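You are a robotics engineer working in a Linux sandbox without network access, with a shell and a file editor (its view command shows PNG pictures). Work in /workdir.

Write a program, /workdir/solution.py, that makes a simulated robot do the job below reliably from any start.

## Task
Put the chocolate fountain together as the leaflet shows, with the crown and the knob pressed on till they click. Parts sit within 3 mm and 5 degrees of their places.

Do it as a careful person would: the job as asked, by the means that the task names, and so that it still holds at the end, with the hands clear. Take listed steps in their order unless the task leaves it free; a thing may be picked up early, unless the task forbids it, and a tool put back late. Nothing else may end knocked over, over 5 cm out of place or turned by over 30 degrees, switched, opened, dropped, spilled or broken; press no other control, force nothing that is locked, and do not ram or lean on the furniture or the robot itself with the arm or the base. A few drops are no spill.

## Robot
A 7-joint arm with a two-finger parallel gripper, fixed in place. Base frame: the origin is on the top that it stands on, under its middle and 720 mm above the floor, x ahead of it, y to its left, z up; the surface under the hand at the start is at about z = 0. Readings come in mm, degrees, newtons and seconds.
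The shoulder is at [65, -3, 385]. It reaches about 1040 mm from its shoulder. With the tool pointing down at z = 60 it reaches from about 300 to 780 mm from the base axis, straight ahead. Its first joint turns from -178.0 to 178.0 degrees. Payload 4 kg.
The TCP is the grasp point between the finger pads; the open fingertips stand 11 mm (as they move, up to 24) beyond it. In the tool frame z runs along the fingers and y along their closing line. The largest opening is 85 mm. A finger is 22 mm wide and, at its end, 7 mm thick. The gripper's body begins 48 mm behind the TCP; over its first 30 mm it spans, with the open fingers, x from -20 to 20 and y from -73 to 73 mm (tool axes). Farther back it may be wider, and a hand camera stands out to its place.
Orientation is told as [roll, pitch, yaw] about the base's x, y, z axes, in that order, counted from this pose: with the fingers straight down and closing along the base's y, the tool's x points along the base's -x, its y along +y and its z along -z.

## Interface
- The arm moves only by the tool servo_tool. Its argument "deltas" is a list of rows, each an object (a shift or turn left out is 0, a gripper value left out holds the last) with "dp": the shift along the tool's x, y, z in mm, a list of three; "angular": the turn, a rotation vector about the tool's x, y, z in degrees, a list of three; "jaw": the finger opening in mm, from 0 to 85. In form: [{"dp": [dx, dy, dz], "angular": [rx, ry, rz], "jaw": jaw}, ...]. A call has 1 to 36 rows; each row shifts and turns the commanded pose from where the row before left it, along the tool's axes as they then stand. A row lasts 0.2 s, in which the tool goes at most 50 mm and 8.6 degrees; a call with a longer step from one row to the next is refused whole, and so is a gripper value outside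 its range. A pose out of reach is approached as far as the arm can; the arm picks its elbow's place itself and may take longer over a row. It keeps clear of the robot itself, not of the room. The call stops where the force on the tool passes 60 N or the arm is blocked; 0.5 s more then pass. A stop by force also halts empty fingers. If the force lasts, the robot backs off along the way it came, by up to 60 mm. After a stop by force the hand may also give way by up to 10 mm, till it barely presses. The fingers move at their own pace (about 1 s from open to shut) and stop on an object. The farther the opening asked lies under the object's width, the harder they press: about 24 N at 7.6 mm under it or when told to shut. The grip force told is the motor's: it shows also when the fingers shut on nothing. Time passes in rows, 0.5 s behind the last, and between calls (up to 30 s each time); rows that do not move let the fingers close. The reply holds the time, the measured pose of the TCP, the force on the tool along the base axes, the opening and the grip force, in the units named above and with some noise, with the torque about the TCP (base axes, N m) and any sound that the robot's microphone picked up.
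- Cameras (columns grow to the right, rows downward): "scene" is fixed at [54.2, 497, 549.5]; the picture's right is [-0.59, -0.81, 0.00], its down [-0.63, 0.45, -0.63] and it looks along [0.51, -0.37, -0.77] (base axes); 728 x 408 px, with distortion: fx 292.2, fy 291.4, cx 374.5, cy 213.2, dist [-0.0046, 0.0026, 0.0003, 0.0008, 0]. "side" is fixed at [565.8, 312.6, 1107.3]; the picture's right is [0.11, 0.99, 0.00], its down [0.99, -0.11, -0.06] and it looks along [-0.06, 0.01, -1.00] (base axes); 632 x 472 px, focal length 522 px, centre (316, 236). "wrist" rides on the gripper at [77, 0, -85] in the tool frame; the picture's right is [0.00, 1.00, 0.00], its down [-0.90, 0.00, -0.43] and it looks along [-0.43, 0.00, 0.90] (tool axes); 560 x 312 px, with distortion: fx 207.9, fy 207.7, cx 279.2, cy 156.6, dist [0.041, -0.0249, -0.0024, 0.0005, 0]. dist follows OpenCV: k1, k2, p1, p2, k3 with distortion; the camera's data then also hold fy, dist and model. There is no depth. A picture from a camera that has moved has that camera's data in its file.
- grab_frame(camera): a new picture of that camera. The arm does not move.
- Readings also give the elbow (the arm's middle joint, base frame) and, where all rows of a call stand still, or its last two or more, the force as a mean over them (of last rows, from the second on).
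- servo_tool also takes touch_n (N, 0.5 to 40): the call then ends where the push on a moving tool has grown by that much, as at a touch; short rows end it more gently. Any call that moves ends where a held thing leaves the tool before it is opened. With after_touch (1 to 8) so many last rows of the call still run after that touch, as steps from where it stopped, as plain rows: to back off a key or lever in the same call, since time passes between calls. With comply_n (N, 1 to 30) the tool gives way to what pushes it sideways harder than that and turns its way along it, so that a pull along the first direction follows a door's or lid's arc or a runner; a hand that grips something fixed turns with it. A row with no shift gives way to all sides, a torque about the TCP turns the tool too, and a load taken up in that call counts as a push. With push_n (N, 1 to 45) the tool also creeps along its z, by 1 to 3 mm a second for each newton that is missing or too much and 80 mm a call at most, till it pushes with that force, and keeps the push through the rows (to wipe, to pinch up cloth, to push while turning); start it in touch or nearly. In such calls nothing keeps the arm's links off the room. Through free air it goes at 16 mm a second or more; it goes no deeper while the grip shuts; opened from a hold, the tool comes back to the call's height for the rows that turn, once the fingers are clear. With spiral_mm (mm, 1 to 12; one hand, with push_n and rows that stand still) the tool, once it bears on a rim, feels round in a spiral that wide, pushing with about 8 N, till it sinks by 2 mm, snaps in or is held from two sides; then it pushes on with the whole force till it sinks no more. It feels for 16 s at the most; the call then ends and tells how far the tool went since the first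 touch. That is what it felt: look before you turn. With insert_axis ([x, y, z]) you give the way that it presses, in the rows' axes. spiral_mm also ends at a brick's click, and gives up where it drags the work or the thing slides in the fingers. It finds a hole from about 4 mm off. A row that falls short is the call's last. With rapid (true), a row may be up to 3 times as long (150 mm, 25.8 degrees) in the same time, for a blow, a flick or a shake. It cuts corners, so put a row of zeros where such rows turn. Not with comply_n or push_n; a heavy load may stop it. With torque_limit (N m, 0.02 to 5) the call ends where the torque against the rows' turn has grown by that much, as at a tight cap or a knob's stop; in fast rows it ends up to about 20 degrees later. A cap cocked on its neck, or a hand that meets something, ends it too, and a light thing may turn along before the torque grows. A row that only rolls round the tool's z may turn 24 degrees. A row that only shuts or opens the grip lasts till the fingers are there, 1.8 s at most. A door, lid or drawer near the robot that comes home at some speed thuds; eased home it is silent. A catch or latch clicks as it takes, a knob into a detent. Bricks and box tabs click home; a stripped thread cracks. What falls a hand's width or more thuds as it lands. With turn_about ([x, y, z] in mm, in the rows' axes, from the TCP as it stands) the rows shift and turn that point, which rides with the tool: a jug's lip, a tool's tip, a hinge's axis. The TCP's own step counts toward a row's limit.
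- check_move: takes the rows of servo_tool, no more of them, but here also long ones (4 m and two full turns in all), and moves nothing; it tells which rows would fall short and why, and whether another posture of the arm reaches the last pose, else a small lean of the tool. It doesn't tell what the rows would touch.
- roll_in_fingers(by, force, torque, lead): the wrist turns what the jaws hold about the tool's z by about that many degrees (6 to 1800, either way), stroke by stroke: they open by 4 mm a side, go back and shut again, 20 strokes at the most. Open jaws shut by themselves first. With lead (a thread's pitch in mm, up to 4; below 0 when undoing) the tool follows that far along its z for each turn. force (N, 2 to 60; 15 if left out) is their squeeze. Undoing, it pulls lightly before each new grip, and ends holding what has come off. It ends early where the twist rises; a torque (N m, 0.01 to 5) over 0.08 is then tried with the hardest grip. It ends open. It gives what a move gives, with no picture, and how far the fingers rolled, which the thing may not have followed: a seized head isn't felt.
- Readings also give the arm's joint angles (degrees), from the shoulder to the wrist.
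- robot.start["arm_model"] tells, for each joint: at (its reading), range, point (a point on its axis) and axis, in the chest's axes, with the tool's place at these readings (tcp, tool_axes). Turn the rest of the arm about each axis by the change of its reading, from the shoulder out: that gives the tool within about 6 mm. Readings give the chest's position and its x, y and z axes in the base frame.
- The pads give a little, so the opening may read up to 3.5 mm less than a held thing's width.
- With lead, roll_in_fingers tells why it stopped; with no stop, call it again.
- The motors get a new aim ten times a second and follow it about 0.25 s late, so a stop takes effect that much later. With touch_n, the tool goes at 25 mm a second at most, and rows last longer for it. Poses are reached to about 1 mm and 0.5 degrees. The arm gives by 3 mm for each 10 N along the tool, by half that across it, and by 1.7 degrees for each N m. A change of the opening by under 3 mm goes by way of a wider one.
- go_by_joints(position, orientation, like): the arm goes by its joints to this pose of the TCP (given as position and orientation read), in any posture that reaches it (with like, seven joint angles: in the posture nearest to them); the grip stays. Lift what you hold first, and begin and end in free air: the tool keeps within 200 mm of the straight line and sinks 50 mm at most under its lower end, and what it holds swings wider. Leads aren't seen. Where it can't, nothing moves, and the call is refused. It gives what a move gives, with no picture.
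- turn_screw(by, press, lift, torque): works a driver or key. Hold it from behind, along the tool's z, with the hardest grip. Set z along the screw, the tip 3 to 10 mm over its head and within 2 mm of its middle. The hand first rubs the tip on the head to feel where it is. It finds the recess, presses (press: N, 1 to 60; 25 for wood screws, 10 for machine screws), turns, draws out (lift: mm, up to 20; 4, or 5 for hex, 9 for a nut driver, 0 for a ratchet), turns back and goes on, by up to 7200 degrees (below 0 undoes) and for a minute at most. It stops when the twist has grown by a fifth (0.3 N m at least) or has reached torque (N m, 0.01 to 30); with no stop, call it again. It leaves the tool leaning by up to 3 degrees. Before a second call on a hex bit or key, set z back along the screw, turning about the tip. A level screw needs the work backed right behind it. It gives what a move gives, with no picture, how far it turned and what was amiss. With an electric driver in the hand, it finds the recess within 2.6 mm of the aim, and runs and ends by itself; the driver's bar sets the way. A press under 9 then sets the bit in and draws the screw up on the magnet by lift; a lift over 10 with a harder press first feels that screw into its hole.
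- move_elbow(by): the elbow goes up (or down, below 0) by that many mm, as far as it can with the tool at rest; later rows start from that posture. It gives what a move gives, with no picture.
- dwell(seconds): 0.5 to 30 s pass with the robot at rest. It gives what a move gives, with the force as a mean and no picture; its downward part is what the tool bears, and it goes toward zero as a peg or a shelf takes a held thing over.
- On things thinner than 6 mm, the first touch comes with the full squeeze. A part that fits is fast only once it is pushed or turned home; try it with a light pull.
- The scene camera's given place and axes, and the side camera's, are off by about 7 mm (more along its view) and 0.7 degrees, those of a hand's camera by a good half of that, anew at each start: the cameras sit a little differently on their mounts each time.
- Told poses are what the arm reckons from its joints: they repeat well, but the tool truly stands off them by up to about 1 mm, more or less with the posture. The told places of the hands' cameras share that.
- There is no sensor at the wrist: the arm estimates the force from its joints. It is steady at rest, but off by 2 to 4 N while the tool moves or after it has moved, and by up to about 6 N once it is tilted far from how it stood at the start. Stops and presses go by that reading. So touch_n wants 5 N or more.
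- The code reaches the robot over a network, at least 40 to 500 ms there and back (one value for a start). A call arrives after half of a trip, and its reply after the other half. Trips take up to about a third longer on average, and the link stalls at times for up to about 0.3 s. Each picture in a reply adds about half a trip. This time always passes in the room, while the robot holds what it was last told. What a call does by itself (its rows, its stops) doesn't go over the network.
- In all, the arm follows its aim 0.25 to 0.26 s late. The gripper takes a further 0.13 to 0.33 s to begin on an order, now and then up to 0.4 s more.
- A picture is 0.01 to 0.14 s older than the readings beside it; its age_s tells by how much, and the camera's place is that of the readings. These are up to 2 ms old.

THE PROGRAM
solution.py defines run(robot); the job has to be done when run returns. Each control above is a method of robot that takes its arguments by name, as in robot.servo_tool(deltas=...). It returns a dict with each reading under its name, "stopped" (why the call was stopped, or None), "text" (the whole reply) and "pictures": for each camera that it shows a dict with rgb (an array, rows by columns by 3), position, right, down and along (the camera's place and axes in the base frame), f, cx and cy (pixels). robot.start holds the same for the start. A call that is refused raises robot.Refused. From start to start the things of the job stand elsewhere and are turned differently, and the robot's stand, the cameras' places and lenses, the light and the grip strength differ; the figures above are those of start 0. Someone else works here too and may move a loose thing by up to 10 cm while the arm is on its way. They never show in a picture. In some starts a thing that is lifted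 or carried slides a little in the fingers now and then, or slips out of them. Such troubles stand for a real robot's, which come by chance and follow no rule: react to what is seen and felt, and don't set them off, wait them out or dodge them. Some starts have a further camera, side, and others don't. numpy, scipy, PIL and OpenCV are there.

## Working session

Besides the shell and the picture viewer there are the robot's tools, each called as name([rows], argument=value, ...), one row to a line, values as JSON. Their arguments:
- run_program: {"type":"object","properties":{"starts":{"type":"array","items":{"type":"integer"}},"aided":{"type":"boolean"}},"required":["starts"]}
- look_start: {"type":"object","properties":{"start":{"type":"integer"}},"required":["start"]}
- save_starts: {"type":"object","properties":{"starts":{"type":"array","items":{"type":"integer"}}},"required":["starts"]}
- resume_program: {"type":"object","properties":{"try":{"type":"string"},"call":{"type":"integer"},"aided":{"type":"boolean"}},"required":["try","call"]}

Start 0 reads:
time_s: 0.0
position: [284.4, 415.2, 330.1]
orientation: [0.0, 0.0, 0.0]
contact_force: [0.0, 0.0, 0.0]
torque: [0.0, 0.0, 0.0]
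width: 85.1
gripper_force: 0.1
joint angles: [57.2, 26.1, -6.4, 87.2, 3.0, 66.8, 115.8]
elbow: [165.1, 152.1, 762.8]
chest position: [-0.0, -0.1, 384.7]
chest axes: [[1.0, -0.0002, 0.0], [0.0002, 1.0, 0.0], [0.0, 0.0, 1.0]]
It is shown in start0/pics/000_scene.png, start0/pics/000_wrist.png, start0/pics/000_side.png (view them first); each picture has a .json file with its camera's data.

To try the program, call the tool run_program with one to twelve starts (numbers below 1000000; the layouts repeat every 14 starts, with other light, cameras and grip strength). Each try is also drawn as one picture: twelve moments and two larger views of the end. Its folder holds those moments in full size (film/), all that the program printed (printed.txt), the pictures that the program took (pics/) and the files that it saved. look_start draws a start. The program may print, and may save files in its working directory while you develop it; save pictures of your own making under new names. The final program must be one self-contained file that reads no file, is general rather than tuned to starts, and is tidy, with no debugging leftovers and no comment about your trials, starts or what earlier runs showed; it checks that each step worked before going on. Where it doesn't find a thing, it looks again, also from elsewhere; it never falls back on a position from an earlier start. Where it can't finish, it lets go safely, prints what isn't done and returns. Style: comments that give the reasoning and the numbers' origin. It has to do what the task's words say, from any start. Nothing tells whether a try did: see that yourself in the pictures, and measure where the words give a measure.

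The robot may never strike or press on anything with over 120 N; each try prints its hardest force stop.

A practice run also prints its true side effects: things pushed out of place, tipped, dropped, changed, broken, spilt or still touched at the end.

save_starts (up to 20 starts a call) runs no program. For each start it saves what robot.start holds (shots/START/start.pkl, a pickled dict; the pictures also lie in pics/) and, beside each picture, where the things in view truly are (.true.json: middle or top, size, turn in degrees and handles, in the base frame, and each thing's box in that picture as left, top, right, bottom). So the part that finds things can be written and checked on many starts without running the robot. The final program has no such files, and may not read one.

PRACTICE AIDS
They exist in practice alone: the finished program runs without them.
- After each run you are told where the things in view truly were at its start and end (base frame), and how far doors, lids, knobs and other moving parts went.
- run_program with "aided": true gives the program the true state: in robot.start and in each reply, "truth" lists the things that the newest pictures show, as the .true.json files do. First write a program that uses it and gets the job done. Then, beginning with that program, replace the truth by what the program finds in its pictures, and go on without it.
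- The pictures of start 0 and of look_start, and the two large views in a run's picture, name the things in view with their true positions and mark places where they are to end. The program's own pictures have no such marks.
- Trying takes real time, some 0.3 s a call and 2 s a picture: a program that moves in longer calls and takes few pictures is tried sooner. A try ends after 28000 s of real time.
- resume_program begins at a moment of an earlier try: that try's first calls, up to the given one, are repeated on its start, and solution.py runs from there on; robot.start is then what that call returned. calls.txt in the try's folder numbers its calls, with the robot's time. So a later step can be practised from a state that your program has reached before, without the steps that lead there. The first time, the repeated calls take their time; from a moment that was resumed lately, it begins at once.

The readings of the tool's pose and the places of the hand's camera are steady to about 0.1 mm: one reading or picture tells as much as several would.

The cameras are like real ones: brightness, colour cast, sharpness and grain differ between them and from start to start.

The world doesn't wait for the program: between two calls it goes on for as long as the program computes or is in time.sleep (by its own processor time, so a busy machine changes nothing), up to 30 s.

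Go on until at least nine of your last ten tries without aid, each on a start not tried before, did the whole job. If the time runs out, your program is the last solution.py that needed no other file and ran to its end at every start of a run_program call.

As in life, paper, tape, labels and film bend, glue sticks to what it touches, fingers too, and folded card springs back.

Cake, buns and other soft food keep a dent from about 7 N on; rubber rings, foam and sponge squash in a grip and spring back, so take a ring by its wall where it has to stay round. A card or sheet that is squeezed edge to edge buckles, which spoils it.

```bash
cd /workdir; ls -laR . | head -50; cat start0/pics/*.json; nproc; free -g; python3 -c "import cv2, scipy, numpy; print(cv2.__version__, scipy.__version__, numpy.__version__)"; python3 --version
```

```text
.:
total 16
drwxr-xr-x  4 agent agent 4096 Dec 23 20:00 .
drwxr-xr-x 22 root  root  4096 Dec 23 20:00 ..
drwxr-xr-x  2 agent agent 4096 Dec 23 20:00 pics
drwxr-xr-x  3 agent agent 4096 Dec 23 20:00 start0

./pics:
total 8
drwxr-xr-x 2 agent agent 4096 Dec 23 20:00 .
drwxr-xr-x 4 agent agent 4096 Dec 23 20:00 ..

./start0:
total 12
drwxr-xr-x 3 agent agent 4096 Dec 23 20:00 .
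drwxr-xr-x 4 agent agent 4096 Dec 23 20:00 ..
drwxr-xr-x 2 agent agent 4096 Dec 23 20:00 pics

./start0/pics:
total 1060
drwxr-xr-x 2 agent agent   4096 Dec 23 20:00 .
drwxr-xr-x 3 agent agent   4096 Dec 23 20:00 ..
-rw-r--r-- 1 agent agent    271 Jan  1  1970 000_scene.json
-rw-r--r-- 1 agent agent 384170 Jan  1  1970 000_scene.png
-rw-r--r-- 1 agent agent    194 Jan  1  1970 000_side.json
-rw-r--r-- 1 agent agent 446921 Jan  1  1970 000_side.png
-rw-r--r-- 1 agent agent    270 Jan  1  1970 000_wrist.json
-rw-r--r-- 1 agent agent 226274 Jan  1  1970 000_wrist.png
{"position": [54.2, 497.0, 549.5], "right": [-0.5865, -0.81, 0.0], "down": [-0.6267, 0.4537, -0.6335], "along": [0.5132, -0.3715, -0.7737], "f": 292.2, "cx": 374.5, "cy": 213.2, "fy": 291.4, "dist": [-0.0046, 0.0026, 0.0003, 0.0008, 0], "model": "radial", "age_s": 0.036}{"position": [565.8, 312.6, 1107.3], "right": [0.1119, 0.9937, 0.0], "down": [0.992, -0.1117, -0.0587], "along": [-0.0584, 0.0066, -0.9983], "f": 522.3, "cx": 316.0, "cy": 236.0, "age_s": 0.034}{"position": [207.6, 414.9, 413.8], "right": [0.002, 1.0, 0.0009], "down": [0.9025, -0.0022, 0.4307], "along": [0.4307, -0.0001, -0.9025], "f": 207.9, "cx": 279.2, "cy": 156.6, "fy": 207.7, "dist": [0.041, -0.0249, -0.0024, 0.0005, 0], "model": "radial", "age_s": 0.033}2
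               total        used        free      shared  buff/cache   available
Mem:               3           0           3           0           0           3
Swap:              0           0           0
4.12.0 1.16.1 2.3.5
Python 3.13.15
```

View /workdir/start0/pics/000_scene.png

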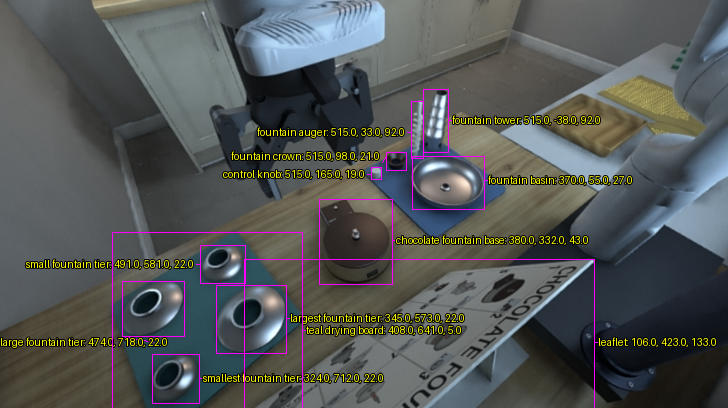

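View /workdir/start0/pics/000_wrist.png

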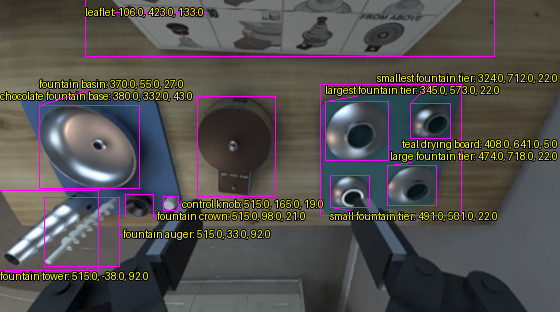

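View /workdir/start0/pics/000_side.png

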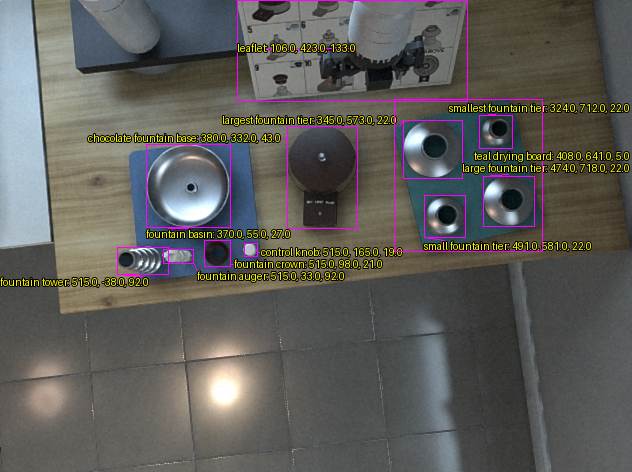

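save_starts(starts=[0,1,2,3,4,5,6,7,8,9,10,11,12,13,14,15,16,17,18,19])

```text
shots/0: start.pkl, pics/000_scene.true.json, pics/000_wrist.true.json, pics/000_side.true.json
shots/1: start.pkl, pics/000_scene.true.json, pics/000_wrist.true.json, pics/000_side.true.json
shots/2: start.pkl, pics/000_scene.true.json, pics/000_wrist.true.json, pics/000_side.true.json
shots/3: start.pkl, pics/000_scene.true.json, pics/000_wrist.true.json, pics/000_side.true.json
shots/4: start.pkl, pics/000_scene.true.json, pics/000_wrist.true.json, pics/000_side.true.json
shots/5: start.pkl, pics/000_scene.true.json, pics/000_wrist.true.json, pics/000_side.true.json
shots/6: start.pkl, pics/000_scene.true.json, pics/000_wrist.true.json, pics/000_side.true.json
shots/7: start.pkl, pics/000_scene.true.json, pics/000_wrist.true.json, pics/000_side.true.json
shots/8: start.pkl, pics/000_scene.true.json, pics/000_wrist.true.json, pics/000_side.true.json
shots/9: start.pkl, pics/000_scene.true.json, pics/000_wrist.true.json, pics/000_side.true.json
shots/10: start.pkl, pics/000_scene.true.json, pics/000_wrist.true.json, pics/000_side.true.json
shots/11: start.pkl, pics/000_scene.true.json, pics/000_wrist.true.json, pics/000_side.true.json
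shots/12: start.pkl, pics/000_scene.true.json, pics/000_wrist.true.json, pics/000_side.true.json
shots/13: start.pkl, pics/000_scene.true.json, pics/000_wrist.true.json, pics/000_side.true.json
shots/14: start.pkl, pics/000_scene.true.json, pics/000_wrist.true.json, pics/000_side.true.json
shots/15: start.pkl, pics/000_scene.true.json, pics/000_wrist.true.json, pics/000_side.true.json
shots/16: start.pkl, pics/000_scene.true.json, pics/000_wrist.true.json, pics/000_side.true.json
shots/17: start.pkl, pics/000_scene.true.json, pics/000_wrist.true.json, pics/000_side.true.json
shots/18: start.pkl, pics/000_scene.true.json, pics/000_wrist.true.json, pics/000_side.true.json
shots/19: start.pkl, pics/000_scene.true.json, pics/000_wrist.true.json, pics/000_side.true.json
```

```bash
cd /workdir; ls -R shots | head -40; ls pics | head; 
```

```text
shots:
0
1
10
11
12
13
14
15
16
17
18
19
2
3
4
5
6
7
8
9

shots/0:
pics
start.pkl

shots/0/pics:
000_scene.json
000_scene.png
000_scene.true.json
000_side.json
000_side.png
000_side.true.json
000_wrist.json
000_wrist.png
000_wrist.true.json

shots/1:
pics
start.pkl
```

```bash
cd /workdir; cat shots/0/pics/000_side.true.json; echo; python3 -c "
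import pickle, pprint
d=pickle.load(open('shots/0/start.pkl','rb'))
for k,v in d.items():
    if k=='pictures':
        for c,p in v.items(): print(c,{a:(b.shape if a=='rgb' else b) for a,b in p.items()})
    else: print(k, v)
"
```

```text
{"time_s": 0.0, "things": [{"name": "chocolate fountain base", "centre": [380.0, 332.0, 43.0], "size": [148.0, 212.0, 85.0], "yaw": 81.0, "tilt": 0, "foot_top_z": [0.0, 85.0], "box": [287, 126, 357, 228]}, {"name": "fountain basin", "centre": [370.0, 55.0, 27.0], "size": [173.0, 173.0, 36.0], "yaw": 90.0, "tilt": 0, "foot_top_z": [9.0, 45.0], "box": [146, 144, 230, 227]}, {"name": "fountain auger", "centre": [515.0, 33.0, 92.0], "size": [24.0, 24.0, 166.0], "yaw": 90.0, "tilt": 0, "foot_top_z": [9.0, 175.0], "box": [163, 249, 193, 263]}, {"name": "fountain tower", "centre": [515.0, -38.0, 92.0], "size": [54.0, 54.0, 165.0], "yaw": 90.0, "tilt": 0, "foot_top_z": [9.0, 174.0], "box": [117, 247, 168, 274]}, {"name": "largest fountain tier", "centre": [345.0, 573.0, 22.0], "size": [124.0, 124.0, 25.0], "yaw": 97.0, "tilt": 0, "foot_top_z": [9.0, 34.0], "box": [403, 120, 462, 178]}, {"name": "large fountain tier", "centre": [474.0, 718.0, 22.0], "size": [106.0, 106.0, 25.0], "yaw": 97.0, "tilt": 0, "foot_top_z": [9.0, 34.0], "box": [483, 176, 534, 226]}, {"name": "small fountain tier", "centre": [491.0, 581.0, 22.0], "size": [88.0, 88.0, 25.0], "yaw": 97.0, "tilt": 0, "foot_top_z": [9.0, 34.0], "box": [424, 195, 465, 237]}, {"name": "smallest fountain tier", "centre": [324.0, 712.0, 22.0], "size": [70.0, 70.0, 25.0], "yaw": 97.0, "tilt": 0, "foot_top_z": [9.0, 34.0], "box": [479, 115, 512, 148]}, {"name": "fountain crown", "centre": [515.0, 98.0, 21.0], "size": [54.0, 54.0, 24.0], "yaw": 90.0, "tilt": 0, "foot_top_z": [9.0, 33.0], "box":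 [204, 240, 230, 266]}, {"name": "control knob", "centre": [515.0, 165.0, 19.0], "size": [26.0, 26.0, 19.0], "yaw": 90.0, "tilt": 0, "foot_top_z": [9.0, 28.0], "box": [244, 243, 257, 256]}, {"name": "leaflet", "centre": [106.0, 423.0, 133.0], "size": [420.0, 193.0, 265.0], "yaw": 88.0, "tilt": 0, "foot_top_z": [0.0, 265.0], "box": [237, 0, 467, 101]}, {"name": "teal drying board", "centre": [408.0, 641.0, 5.0], "size": [260.0, 280.0, 9.0], "yaw": 97.0, "tilt": 0, "foot_top_z": [0.0, 9.0], "box": [394, 99, 542, 251]}]}
stopped None
text time_s: 0.0
position: [284.4, 415.2, 330.1]
orientation: [0.0, 0.0, 0.0]
contact_force: [0.0, 0.0, 0.0]
torque: [0.0, 0.0, 0.0]
width: 85.1
gripper_force: 0.1
joint angles: [57.2, 26.1, -6.4, 87.2, 3.0, 66.8, 115.8]
elbow: [165.1, 152.1, 762.8]
chest position: [-0.0, -0.1, 384.7]
chest axes: [[1.0, -0.0002, 0.0], [0.0002, 1.0, 0.0], [0.0, 0.0, 1.0]]
time_s 0.0
position [284.4, 415.2, 330.1]
orientation [0.0, 0.0, 0.0]
contact_force [0.0, 0.0, 0.0]
torque [0.0, 0.0, 0.0]
width 85.1
gripper_force 0.1
joint angles [57.2, 26.1, -6.4, 87.2, 3.0, 66.8, 115.8]
elbow [165.1, 152.1, 762.8]
chest position [-0.0, -0.1, 384.7]
chest axes [[1.0, -0.0002, 0.0], [0.0002, 1.0, 0.0], [0.0, 0.0, 1.0]]
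scene {'position': array([ 54.2, 497. , 549.5]), 'right': array([-0.5865, -0.81  ,  0.    ]), 'down': array([-0.6267,  0.4537, -0.6335]), 'along': array([ 0.5132, -0.3715, -0.7737]), 'f': 292.2, 'cx': 374.5, 'cy': 213.2, 'fy': 291.4, 'dist': array([-0.0046,  0.0026,  0.0003,  0.0008,  0.    ]), 'model': 'radial', 'age_s': 0.036, 'rgb': (408, 728, 3)}
wrist {'position': array([207.6, 414.9, 413.8]), 'right': array([2.e-03, 1.e+00, 9.e-04]), 'down': array([ 0.9025, -0.0022,  0.4307]), 'along': array([ 4.307e-01, -1.000e-04, -9.025e-01]), 'f': 207.9, 'cx': 279.2, 'cy': 156.6, 'fy': 207.7, 'dist': array([ 0.041 , -0.0249, -0.0024,  0.0005,  0.    ]), 'model': 'radial', 'age_s': 0.033, 'rgb': (312, 560, 3)}
side {'position': array([ 565.8,  312.6, 1107.3]), 'right': array([0.1119, 0.9937, 0.    ]), 'down': array([ 0.992 , -0.1117, -0.0587]), 'along': array([-0.0584,  0.0066, -0.9983]), 'f': 522.3, 'cx': 316.0, 'cy': 236.0, 'age_s': 0.034, 'rgb': (472, 632, 3)}
arm_model {'at': [57.18, 26.09, -6.39, 87.24, 3.02, 66.83, 115.85], 'range': [[-175.0, 175.0], [-126.0, 126.0], [-175.0, 175.0], [2.0, 145.0], [-175.0, 175.0], [-117.0, 117.0], [-175.0, 175.0]], 'point': [[60.0, 0.0, -128.3], [64.5, -2.9, 0.0], [120.0, 71.4, 189.0], [164.5, 152.1, 378.2], [242.5, 327.4, 296.6], [284.8, 415.1, 254.9], [284.6, 415.2, 87.5]], 'axis': [[0.0, 0.0, 1.0], [-0.8404, 0.542, 0.0], [-0.2384, -0.3696, -0.8981], [-0.8894, 0.4546, 0.049], [-0.4012, -0.8273, 0.3933], [-0.8997, 0.4365, 0.0004], [0.0003, -0.0003, 1.0]], 'slides': [False, False, False, False, False, False, False], 'tcp': [284.5, 415.3, -54.6], 'tool_axes': [[-1.0, 0.0006, 0.0003], [0.0006, 1.0, 0.0003], [-0.0003, 0.0003, -1.0]]}
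```

```bash
cd /workdir; python3 -c "
import pickle, json
for s in range(20):
    d=pickle.load(open(f'shots/{s}/start.pkl','rb'))
    print(s, d['position'], d['orientation'], {c:(p['rgb'].shape, p['position'], p['f']) for c,p in d['pictures'].items()})
"; mkdir -p v; python3 -c "
import pickle, cv2, numpy as np
for cam in ['scene','wrist','side']:
  ims=[]
  for s in range(20):
    d=pickle.load(open(f'shots/{s}/start.pkl','rb'))
    im=d['pictures'][cam]['rgb'][:,:,::-1].copy()
    cv2.putText(im,str(s),(5,25),0,0.8,(0,255,255),2)
    ims.append(im)
  for k in range(0,20,9):
    sub=ims[k:k+9]
    while len(sub)<9: sub.append(np.zeros_like(ims[0]))
    cv2.imwrite(f'v/{cam}_{k}.png',np.vstack([np.hstack(sub[i:i+3]) for i in (0,3,6)]))
"
```

```text
0 [284.4, 415.2, 330.1] [0.0, 0.0, 0.0] {'scene': ((408, 728, 3), array([ 54.2, 497. , 549.5]), 292.2), 'wrist': ((312, 560, 3), array([207.6, 414.9, 413.8]), 207.9), 'side': ((472, 632, 3), array([ 565.8,  312.6, 1107.3]), 522.3)}
1 [541.7, 43.4, 338.9] [0.0, -0.1, 0.0] {'scene': ((408, 728, 3), array([225.3, 649.1, 709.7]), 258.0), 'wrist': ((312, 560, 3), array([465.3,  43.7, 421.9]), 207.9), 'side': ((472, 632, 3), array([ 697. ,  276.9, 1105.6]), 452.9)}
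2 [298.0, 411.8, 297.8] [0.0, 0.0, 0.0] {'scene': ((408, 728, 3), array([397.1, 499.1, 548.3]), 230.6), 'wrist': ((312, 560, 3), array([221.2, 411.6, 381.5]), 207.9), 'side': ((472, 632, 3), array([ 710.8,  168.2, 1080.2]), 433.4)}
3 [372.4, 237.3, 314.2] [0.0, 0.0, 0.0] {'scene': ((408, 728, 3), array([  47.6, -495.1,  709.8]), 259.0), 'wrist': ((312, 560, 3), array([295.4, 236.8, 397.9]), 207.9), 'side': ((472, 632, 3), array([ 671.2,  411.2, 1092.3]), 563.1)}
4 [119.3, 513.4, 281.3] [0.0, 0.0, 0.0] {'scene': ((408, 728, 3), array([399.6, 500. , 707.7]), 240.7), 'wrist': ((312, 560, 3), array([ 42.2, 513.5, 364.7]), 207.9), 'side': ((472, 632, 3), array([ 818.8,  453.6, 1395.4]), 648.4)}
5 [481.0, 253.0, 347.5] [0.0, 0.0, 0.0] {'scene': ((408, 728, 3), array([ 55.1, 649.7, 709.5]), 279.3), 'wrist': ((312, 560, 3), array([403.8, 252.8, 430.8]), 207.9), 'side': ((472, 632, 3), array([ 718.6,  617.1, 1060.7]), 535.8)}
6 [553.2, 280.2, 264.9] [0.0, 0.0, -0.1] {'scene': ((408, 728, 3), array([223.6, 648.5, 708.7]), 321.1), 'wrist': ((312, 560, 3), array([476.6, 280. , 347.9]), 207.9), 'side': ((472, 632, 3), array([ 660.2,  258.2, 1465.1]), 597.2)}
7 [131.4, 440.8, 339.2] [0.0, 0.0, 0.0] {'scene': ((408, 728, 3), array([221. , 647.2, 708.2]), 269.6), 'wrist': ((312, 560, 3), array([ 54.5, 440.6, 422.8]), 207.9), 'side': ((472, 632, 3), array([ 721.1,  418. , 1058.1]), 510.9)}
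8 [465.0, 101.7, 368.5] [0.0, 0.0, -0.1] {'scene': ((408, 728, 3), array([398.4, 646.2, 708.7]), 230.6), 'wrist': ((312, 560, 3), array([387.5, 102.2, 452. ]), 207.9), 'side': ((472, 632, 3), array([ 641.8,  489.4, 1088.8]), 507.4)}
9 [484.9, 41.2, 338.7] [0.0, 0.0, 0.0] {'scene': ((408, 728, 3), array([401.9, 646.9, 708.6]), 245.3), 'wrist': ((312, 560, 3), array([407.9,  41.6, 422.3]), 207.9), 'side': ((472, 632, 3), array([ 642.4,  333.4, 1103.1]), 608.5)}
10 [543.0, -21.0, 309.7] [0.1, -0.1, -0.1] {'scene': ((408, 728, 3), array([ 55.3, 497.5, 550.3]), 283.7), 'wrist': ((312, 560, 3), array([466.2, -21.2, 393. ]), 207.9), 'side': ((472, 632, 3), array([ 695.8,  449. , 1095.1]), 564.5)}
11 [485.0, 157.0, 334.1] [-0.2, -0.1, 0.0] {'scene': ((408, 728, 3), array([ 55.6, 647.3, 550.5]), 324.3), 'wrist': ((312, 560, 3), array([407.6, 157. , 417. ]), 207.9), 'side': ((472, 632, 3), array([ 726.4,  254. , 1060.1]), 511.9)}
12 [538.4, 73.6, 309.1] [-0.1, -0.1, -0.1] {'scene': ((408, 728, 3), array([ 54.8, 497.2, 549.8]), 268.6), 'wrist': ((312, 560, 3), array([461.7,  73.8, 392.4]), 207.9), 'side': ((472, 632, 3), array([ 404.2,  386.4, 1122.2]), 480.3)}
13 [419.8, 190.3, 332.8] [0.1, -0.1, 0.0] {'scene': ((408, 728, 3), array([ 217.1, -645.7,  709.5]), 282.8), 'wrist': ((312, 560, 3), array([342.5, 189.7, 416. ]), 207.9), 'side': ((472, 632, 3), array([ 736.1,  559.3, 1078.4]), 542.3)}
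14 [332.9, 319.3, 319.2] [-0.1, 0.0, 0.0] {'scene': ((408, 728, 3), array([401.2, 646.5, 548.6]), 230.6), 'wrist': ((312, 560, 3), array([255.7, 319.4, 402.6]), 207.9), 'side': ((472, 632, 3), array([ 712.2,  355.8, 1082.9]), 577.0)}
15 [527.7, 255.2, 275.5] [0.0, 0.0, 0.0] {'scene': ((408, 728, 3), array([224.1, 648. , 549. ]), 261.0), 'wrist': ((312, 560, 3), array([451.1, 255.4, 358.6]), 207.9), 'side': ((472, 632, 3), array([ 703.8,  294.2, 1105.4]), 575.9)}
16 [458.4, 292.6, 359.9] [0.1, -0.1, -0.2] {'scene': ((408, 728, 3), array([224.9, 499.7, 549.3]), 253.8), 'wrist': ((312, 560, 3), array([381.6, 293. , 443.7]), 207.9), 'side': ((472, 632, 3), array([ 659.1,  434.7, 1109.1]), 549.3)}
17 [511.8, -55.0, 290.5] [0.0, 0.0, 0.0] {'scene': ((408, 728, 3), array([224.5, 648.7, 709.1]), 273.9), 'wrist': ((312, 560, 3), array([435.3, -54.8, 373.6]), 207.9), 'side': ((472, 632, 3), array([ 730.3,  516.6, 1064.8]), 545.0)}
18 [522.8, 138.9, 354.7] [0.0, 0.0, -0.1] {'scene': ((408, 728, 3), array([223.8, 647.5, 549.1]), 230.6), 'wrist': ((312, 560, 3), array([446.1, 138.5, 437.8]), 207.9), 'side': ((472, 632, 3), array([ 277.8,  318.9, 1451.9]), 648.4)}
19 [451.6, 87.5, 355.3] [0.0, -0.1, -0.1] {'scene': ((408, 728, 3), array([ 53.8, 496.9, 709.4]), 273.5), 'wrist': ((312, 560, 3), array([374.5,  87.2, 438.7]), 207.9), 'side': ((472, 632, 3), array([ 751.9,  330.5, 1088.4]), 611.8)}
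```

View /workdir/v/scene_0.png

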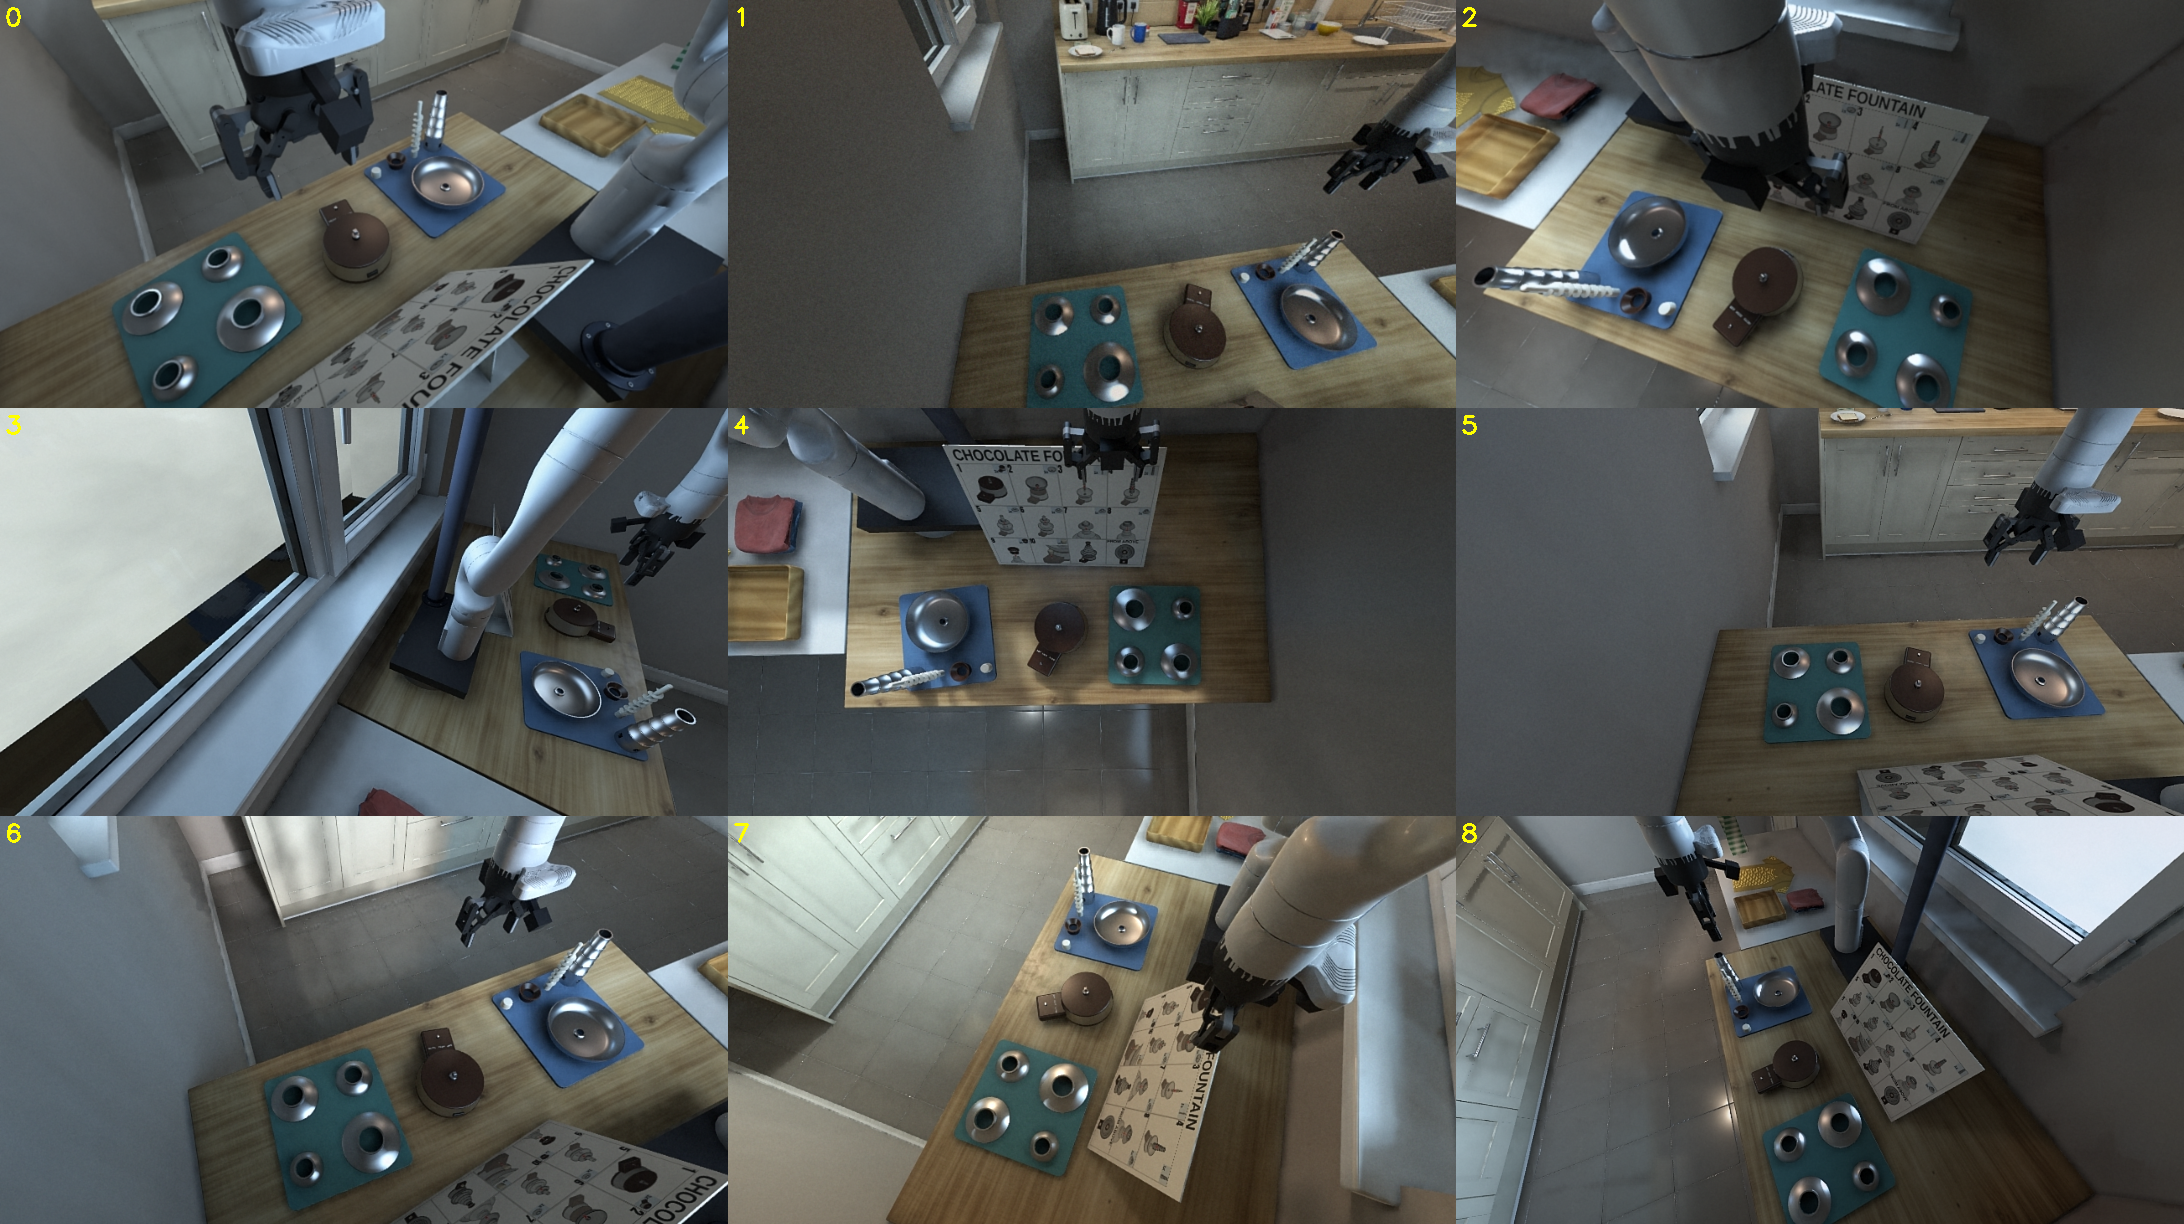

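View /workdir/v/side_0.png

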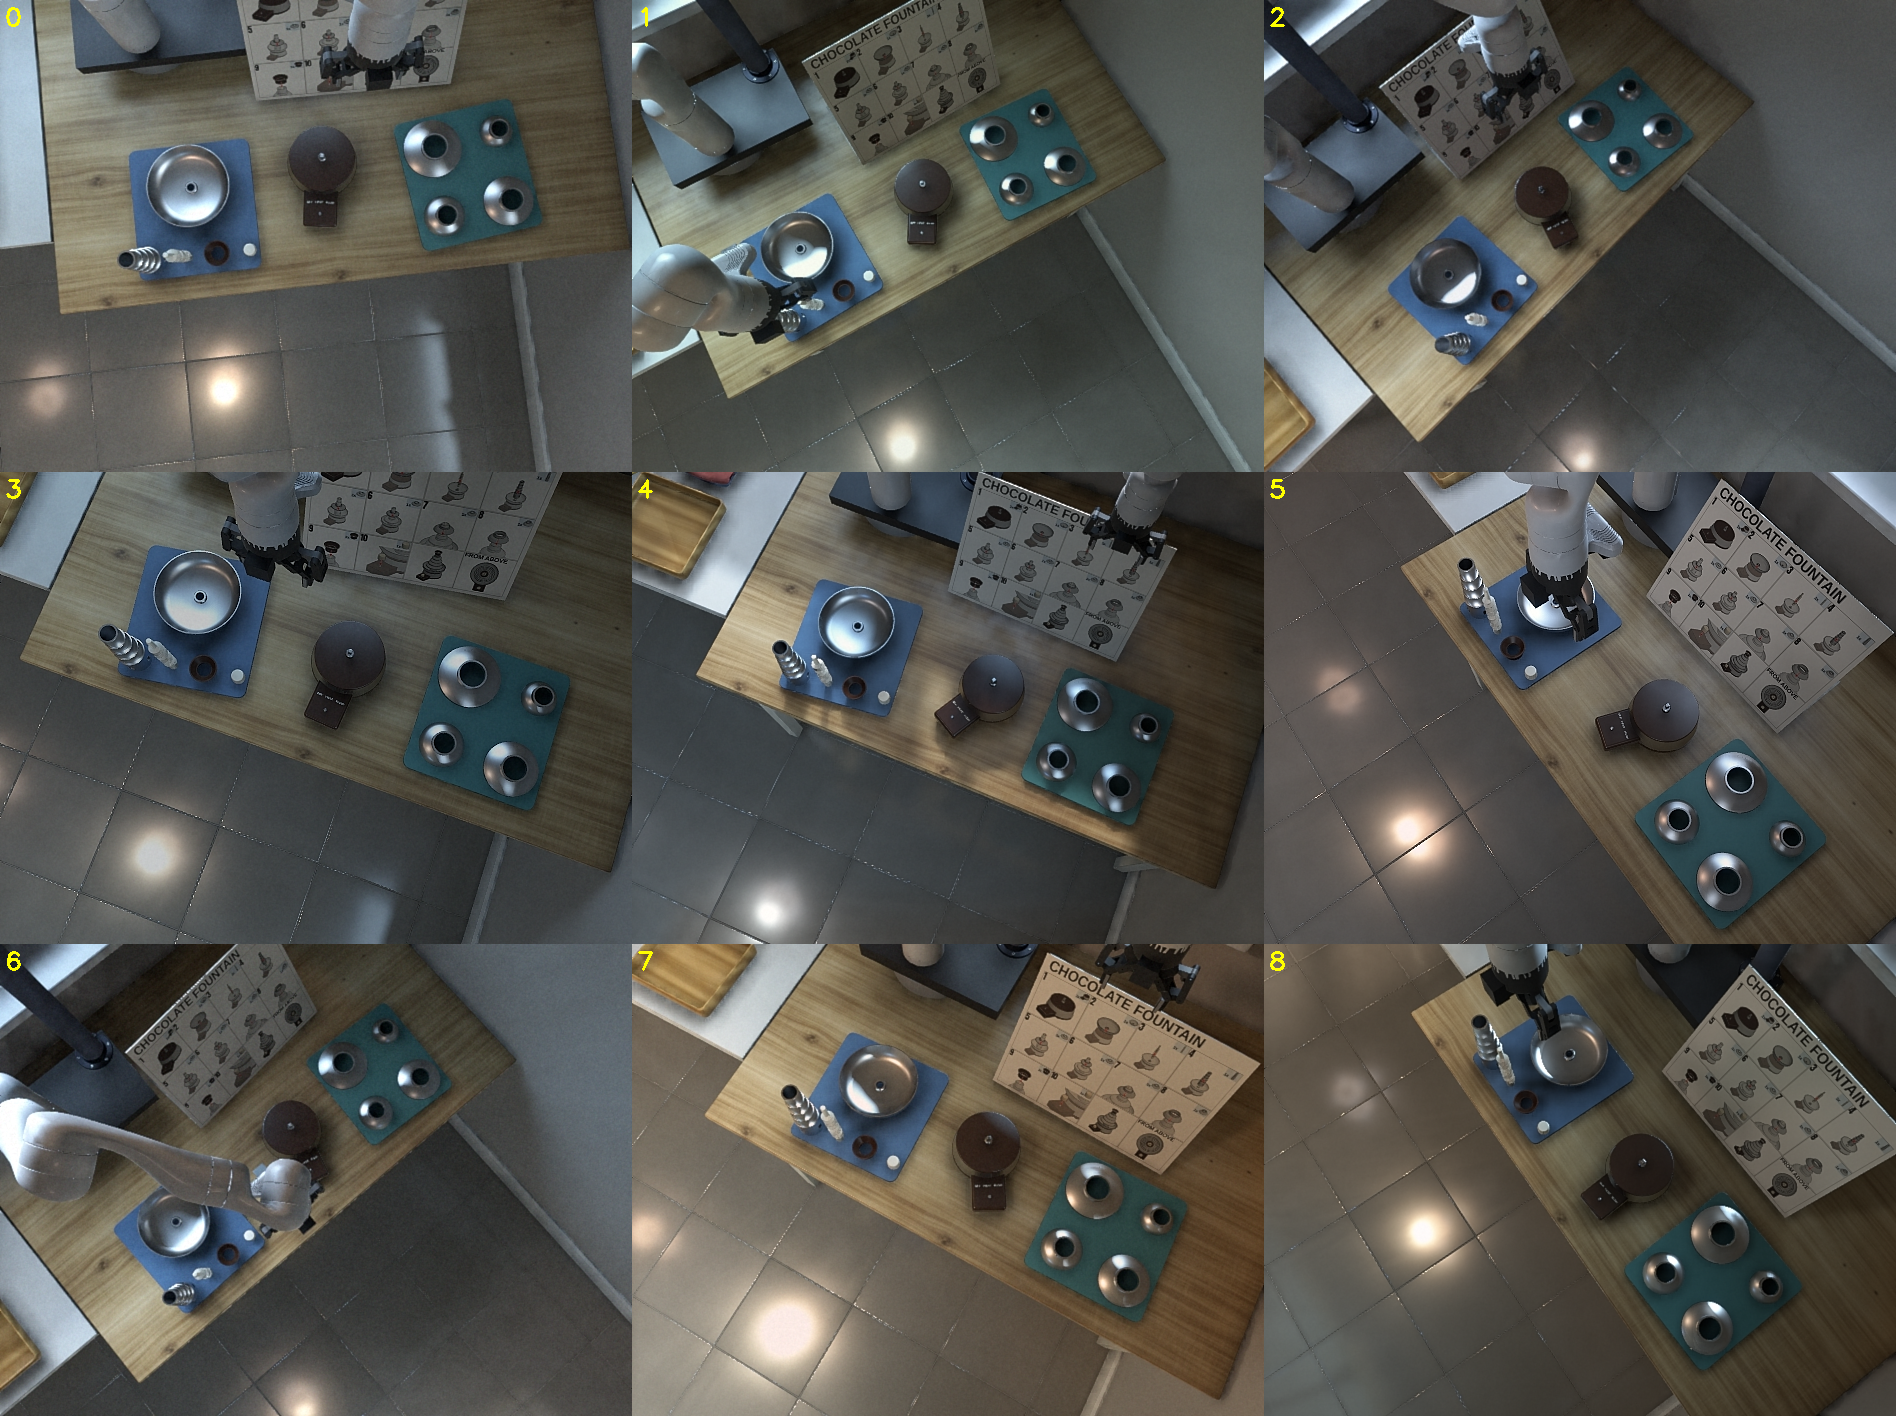

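View /workdir/v/wrist_0.png

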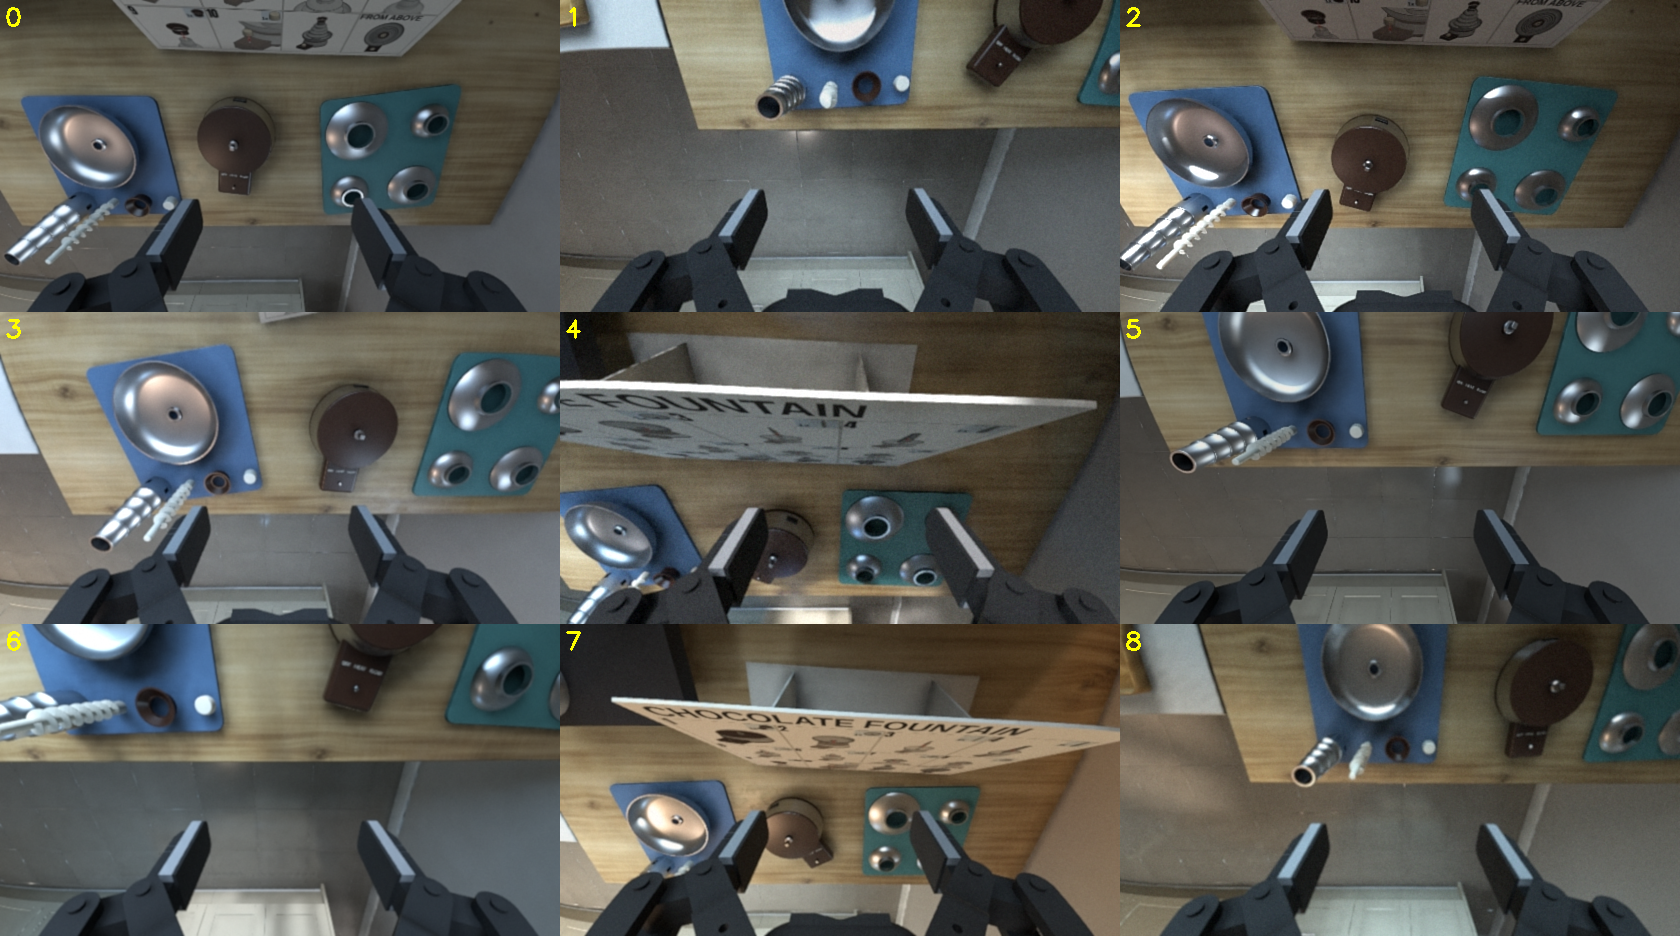

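```bash
cd /workdir; python3 -c "
import json,glob
for s in range(20):
    T={}
    for f in glob.glob(f'shots/{s}/pics/*.true.json'):
        for t in json.load(open(f))['things']: T[t['name']]=t
    print(s,' | '.join(f\"{n.replace('fountain ','').replace('chocolate ','')[:9]} {t['centre'][0]:.0f},{t['centre'][1]:.0f},{t['centre'][2]:.0f} y{t['yaw']:.0f}\" for n,t in sorted(T.items())))
    if s in (0,1,5): print([ (n,t['size']) for n,t in T.items()])
"
```

```text
0 base 380,332,43 y81 | control k 515,165,19 y90 | auger 515,33,92 y90 | basin 370,55,27 y90 | crown 515,98,21 y90 | tower 515,-38,92 y90 | large tie 474,718,22 y97 | largest t 345,573,22 y97 | leaflet 106,423,133 y88 | small tie 491,581,22 y97 | smallest  324,712,22 y97 | teal dryi 408,641,5 y97
[('chocolate fountain base', [148.0, 212.0, 85.0]), ('fountain basin', [173.0, 173.0, 36.0]), ('fountain auger', [24.0, 24.0, 166.0]), ('fountain tower', [54.0, 54.0, 165.0]), ('largest fountain tier', [124.0, 124.0, 25.0]), ('large fountain tier', [106.0, 106.0, 25.0]), ('small fountain tier', [88.0, 88.0, 25.0]), ('smallest fountain tier', [70.0, 70.0, 25.0]), ('fountain crown', [54.0, 54.0, 24.0]), ('control knob', [26.0, 26.0, 19.0]), ('leaflet', [420.0, 193.0, 265.0]), ('teal drying board', [260.0, 280.0, 9.0])]
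1 blue dryi 414,48,12 y93 | base 410,362,43 y60 | control k 509,163,19 y93 | auger 515,31,92 y93 | basin 369,46,27 y93 | crown 512,96,21 y93 | tower 519,-40,92 y93 | large tie 496,722,22 y87 | largest t 345,601,22 y87 | small tie 489,584,22 y87 | smallest  347,741,22 y87
[('chocolate fountain base', [148.0, 212.0, 85.0]), ('fountain basin', [173.0, 173.0, 36.0]), ('fountain auger', [24.0, 24.0, 166.0]), ('fountain tower', [54.0, 54.0, 165.0]), ('largest fountain tier', [124.0, 124.0, 25.0]), ('large fountain tier', [106.0, 106.0, 25.0]), ('small fountain tier', [88.0, 88.0, 25.0]), ('smallest fountain tier', [70.0, 70.0, 25.0]), ('fountain crown', [54.0, 54.0, 24.0]), ('control knob', [26.0, 26.0, 19.0]), ('blue drying board', [260.0, 280.0, 23.0])]
2 base 420,346,43 y71 | control k 508,170,19 y93 | auger 514,38,92 y93 | basin 369,53,27 y93 | crown 511,103,21 y93 | tower 518,-32,92 y93 | large tie 484,714,22 y84 | largest t 327,602,22 y84 | leaflet 108,450,133 y88 | small tie 470,577,22 y84 | smallest  336,741,22 y84 | teal dryi 403,654,5 y84
3 blue dryi 410,53,12 y99 | base 421,366,43 y86 | control k 493,176,19 y99 | auger 513,46,92 y99 | basin 366,46,27 y99 | crown 503,110,21 y99 | tower 523,-24,92 y99 | large tie 484,730,22 y90 | largest t 339,602,22 y90 | leaflet 99,402,133 y99 | small tie 484,592,22 y90 | smallest  334,742,22 y90
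4 base 412,363,43 y61 | control k 494,166,19 y96 | auger 507,34,92 y96 | basin 361,41,27 y96 | crown 501,99,21 y96 | tower 515,-36,92 y96 | large tie 485,705,22 y88 | largest t 336,582,22 y88 | leaflet 107,408,133 y88 | small tie 481,567,22 y88 | smallest  336,722,22 y88 | teal dryi 408,640,5 y88
5 blue dryi 415,55,12 y90 | base 382,399,43 y70 | control k 515,165,19 y90 | auger 515,33,92 y90 | basin 370,55,27 y90 | crown 515,98,21 y90 | tower 515,-38,92 y90 | large tie 465,730,22 y90 | largest t 320,602,22 y90 | small tie 465,592,22 y90 | smallest  315,742,22 y90
[('chocolate fountain base', [148.0, 212.0, 85.0]), ('fountain basin', [173.0, 173.0, 36.0]), ('fountain auger', [24.0, 24.0, 166.0]), ('fountain tower', [54.0, 54.0, 165.0]), ('largest fountain tier', [124.0, 124.0, 25.0]), ('large fountain tier', [106.0, 106.0, 25.0]), ('small fountain tier', [88.0, 88.0, 25.0]), ('smallest fountain tier', [70.0, 70.0, 25.0]), ('fountain crown', [54.0, 54.0, 24.0]), ('control knob', [26.0, 26.0, 19.0]), ('blue drying board', [260.0, 280.0, 23.0])]
6 blue dryi 411,55,12 y92 | base 408,402,43 y76 | control k 508,168,19 y92 | auger 512,36,92 y92 | basin 366,53,27 y92 | crown 510,101,21 y92 | tower 514,-35,92 y92 | large tie 482,738,22 y87 | largest t 331,617,22 y87 | small tie 476,601,22 y87 | smallest  333,757,22 y87
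7 base 402,346,43 y120 | control k 500,172,19 y93 | auger 506,40,92 y93 | basin 360,55,27 y93 | crown 503,105,21 y93 | tower 509,-31,92 y93 | large tie 487,705,22 y91 | largest t 345,575,22 y91 | leaflet 135,481,133 y87 | small tie 490,567,22 y91 | smallest  337,715,22 y91
8 blue dryi 410,54,12 y90 | base 424,361,43 y94 | control k 510,164,19 y90 | auger 510,32,92 y90 | basin 365,53,27 y90 | crown 510,97,21 y90 | tower 510,-39,92 y90 | large tie 474,705,22 y93 | largest t 335,570,22 y93 | small tie 481,567,22 y93 | smallest  324,710,22 y93
9 blue dryi 404,56,12 y93 | base 383,338,43 y107 | control k 498,171,19 y93 | auger 505,39,92 y93 | basin 359,54,27 y93 | crown 501,104,21 y93 | tower 508,-32,92 y93 | large tie 495,707,22 y86 | largest t 341,590,22 y86 | small tie 484,570,22 y86 | smallest  346,730,22 y86
10 blue dryi 415,55,12 y91 | base 442,350,43 y104 | control k 513,167,19 y91 | auger 515,35,92 y91 | basin 370,54,27 y91 | crown 514,100,21 y91 | tower 517,-36,92 y91 | large tie 489,738,22 y90 | largest t 343,611,22 y90 | small tie 488,600,22 y90 | smallest  339,751,22 y90
11 blue dryi 400,57,12 y90 | base 391,375,43 y87 | control k 499,168,19 y90 | auger 500,36,92 y90 | basin 355,57,27 y90 | crown 499,101,21 y90 | tower 501,-35,92 y90 | large tie 467,694,22 y96 | largest t 337,551,22 y96 | small tie 483,557,22 y96 | smallest  317,689,22 y96
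12 blue dryi 404,49,12 y92 | base 438,380,43 y59 | control k 500,162,19 y92 | auger 505,31,92 y92 | basin 359,48,27 y92 | crown 502,95,21 y92 | tower 507,-40,92 y92 | large tie 494,718,22 y87 | largest t 344,597,22 y87 | small tie 488,580,22 y87 | smallest  345,737,22 y87
13 blue dryi 405,42,12 y97 | base 384,335,43 y87 | control k 490,163,19 y97 | auger 507,33,92 y97 | basin 361,36,27 y97 | crown 499,97,21 y97 | tower 516,-38,92 y97 | large tie 467,736,22 y94 | largest t 330,600,22 y94 | small tie 476,599,22 y94 | smallest  316,739,22 y94
14 blue dryi 415,55,12 y90 | base 380,332,43 y81 | control k 515,165,19 y90 | auger 515,33,92 y90 | basin 370,55,27 y90 | crown 515,98,21 y90 | tower 515,-38,92 y90 | large tie 474,718,22 y97 | largest t 345,573,22 y97 | leaflet 106,423,133 y88 | small tie 491,581,22 y97 | smallest  324,712,22 y97
15 blue dryi 414,48,12 y93 | base 410,362,43 y60 | control k 509,163,19 y93 | auger 515,31,92 y93 | basin 369,46,27 y93 | crown 512,96,21 y93 | tower 519,-40,92 y93 | large tie 496,722,22 y87 | largest t 345,601,22 y87 | small tie 489,584,22 y87 | smallest  347,741,22 y87
16 blue dryi 413,56,12 y93 | base 420,346,43 y71 | control k 508,170,19 y93 | auger 514,38,92 y93 | basin 369,53,27 y93 | crown 511,103,21 y93 | tower 518,-32,92 y93 | large tie 484,714,22 y84 | largest t 327,602,22 y84 | small tie 470,577,22 y84 | smallest  336,741,22 y84
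17 blue dryi 410,53,12 y99 | base 421,366,43 y86 | control k 493,176,19 y99 | auger 513,46,92 y99 | basin 366,46,27 y99 | crown 503,110,21 y99 | tower 523,-25,92 y99 | large tie 484,730,22 y90 | largest t 339,602,22 y90 | small tie 484,592,22 y90 | smallest  334,742,22 y90
18 blue dryi 406,46,12 y96 | base 412,363,43 y61 | control k 493,166,19 y96 | auger 507,34,92 y96 | basin 361,41,27 y96 | crown 501,99,21 y96 | tower 515,-36,92 y96 | large tie 485,705,22 y88 | largest t 336,582,22 y88 | small tie 481,568,22 y88 | smallest  336,722,22 y88
19 blue dryi 415,55,12 y90 | base 382,399,43 y70 | control k 515,165,19 y90 | auger 515,33,92 y90 | basin 370,55,27 y90 | crown 515,98,21 y90 | tower 515,-38,92 y90 | large tie 465,730,22 y90 | largest t 320,602,22 y90 | small tie 465,592,22 y90 | smallest  315,742,22 y90
```

look_start(start=4)

```text
time_s: 0.0
position: [119.3, 513.4, 281.3]
orientation: [0.0, 0.0, 0.0]
contact_force: [0.0, 0.0, 0.0]
torque: [0.0, 0.0, 0.0]
width: 85.2
gripper_force: 0.1
joint angles: [77.4, 34.8, -9.8, 82.4, 6.2, 63.4, 91.7]
elbow: [117.9, 232.1, 731.0]
chest position: [0.0, -0.0, 385.0]
chest axes: [[1.0, -0.0002, 0.0], [0.0002, 1.0, 0.0], [0.0, 0.0, 1.0]]
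pictures: runs/002_start4/pics/000_scene.png, runs/002_start4/pics/000_wrist.png, runs/002_start4/pics/000_side.png
```

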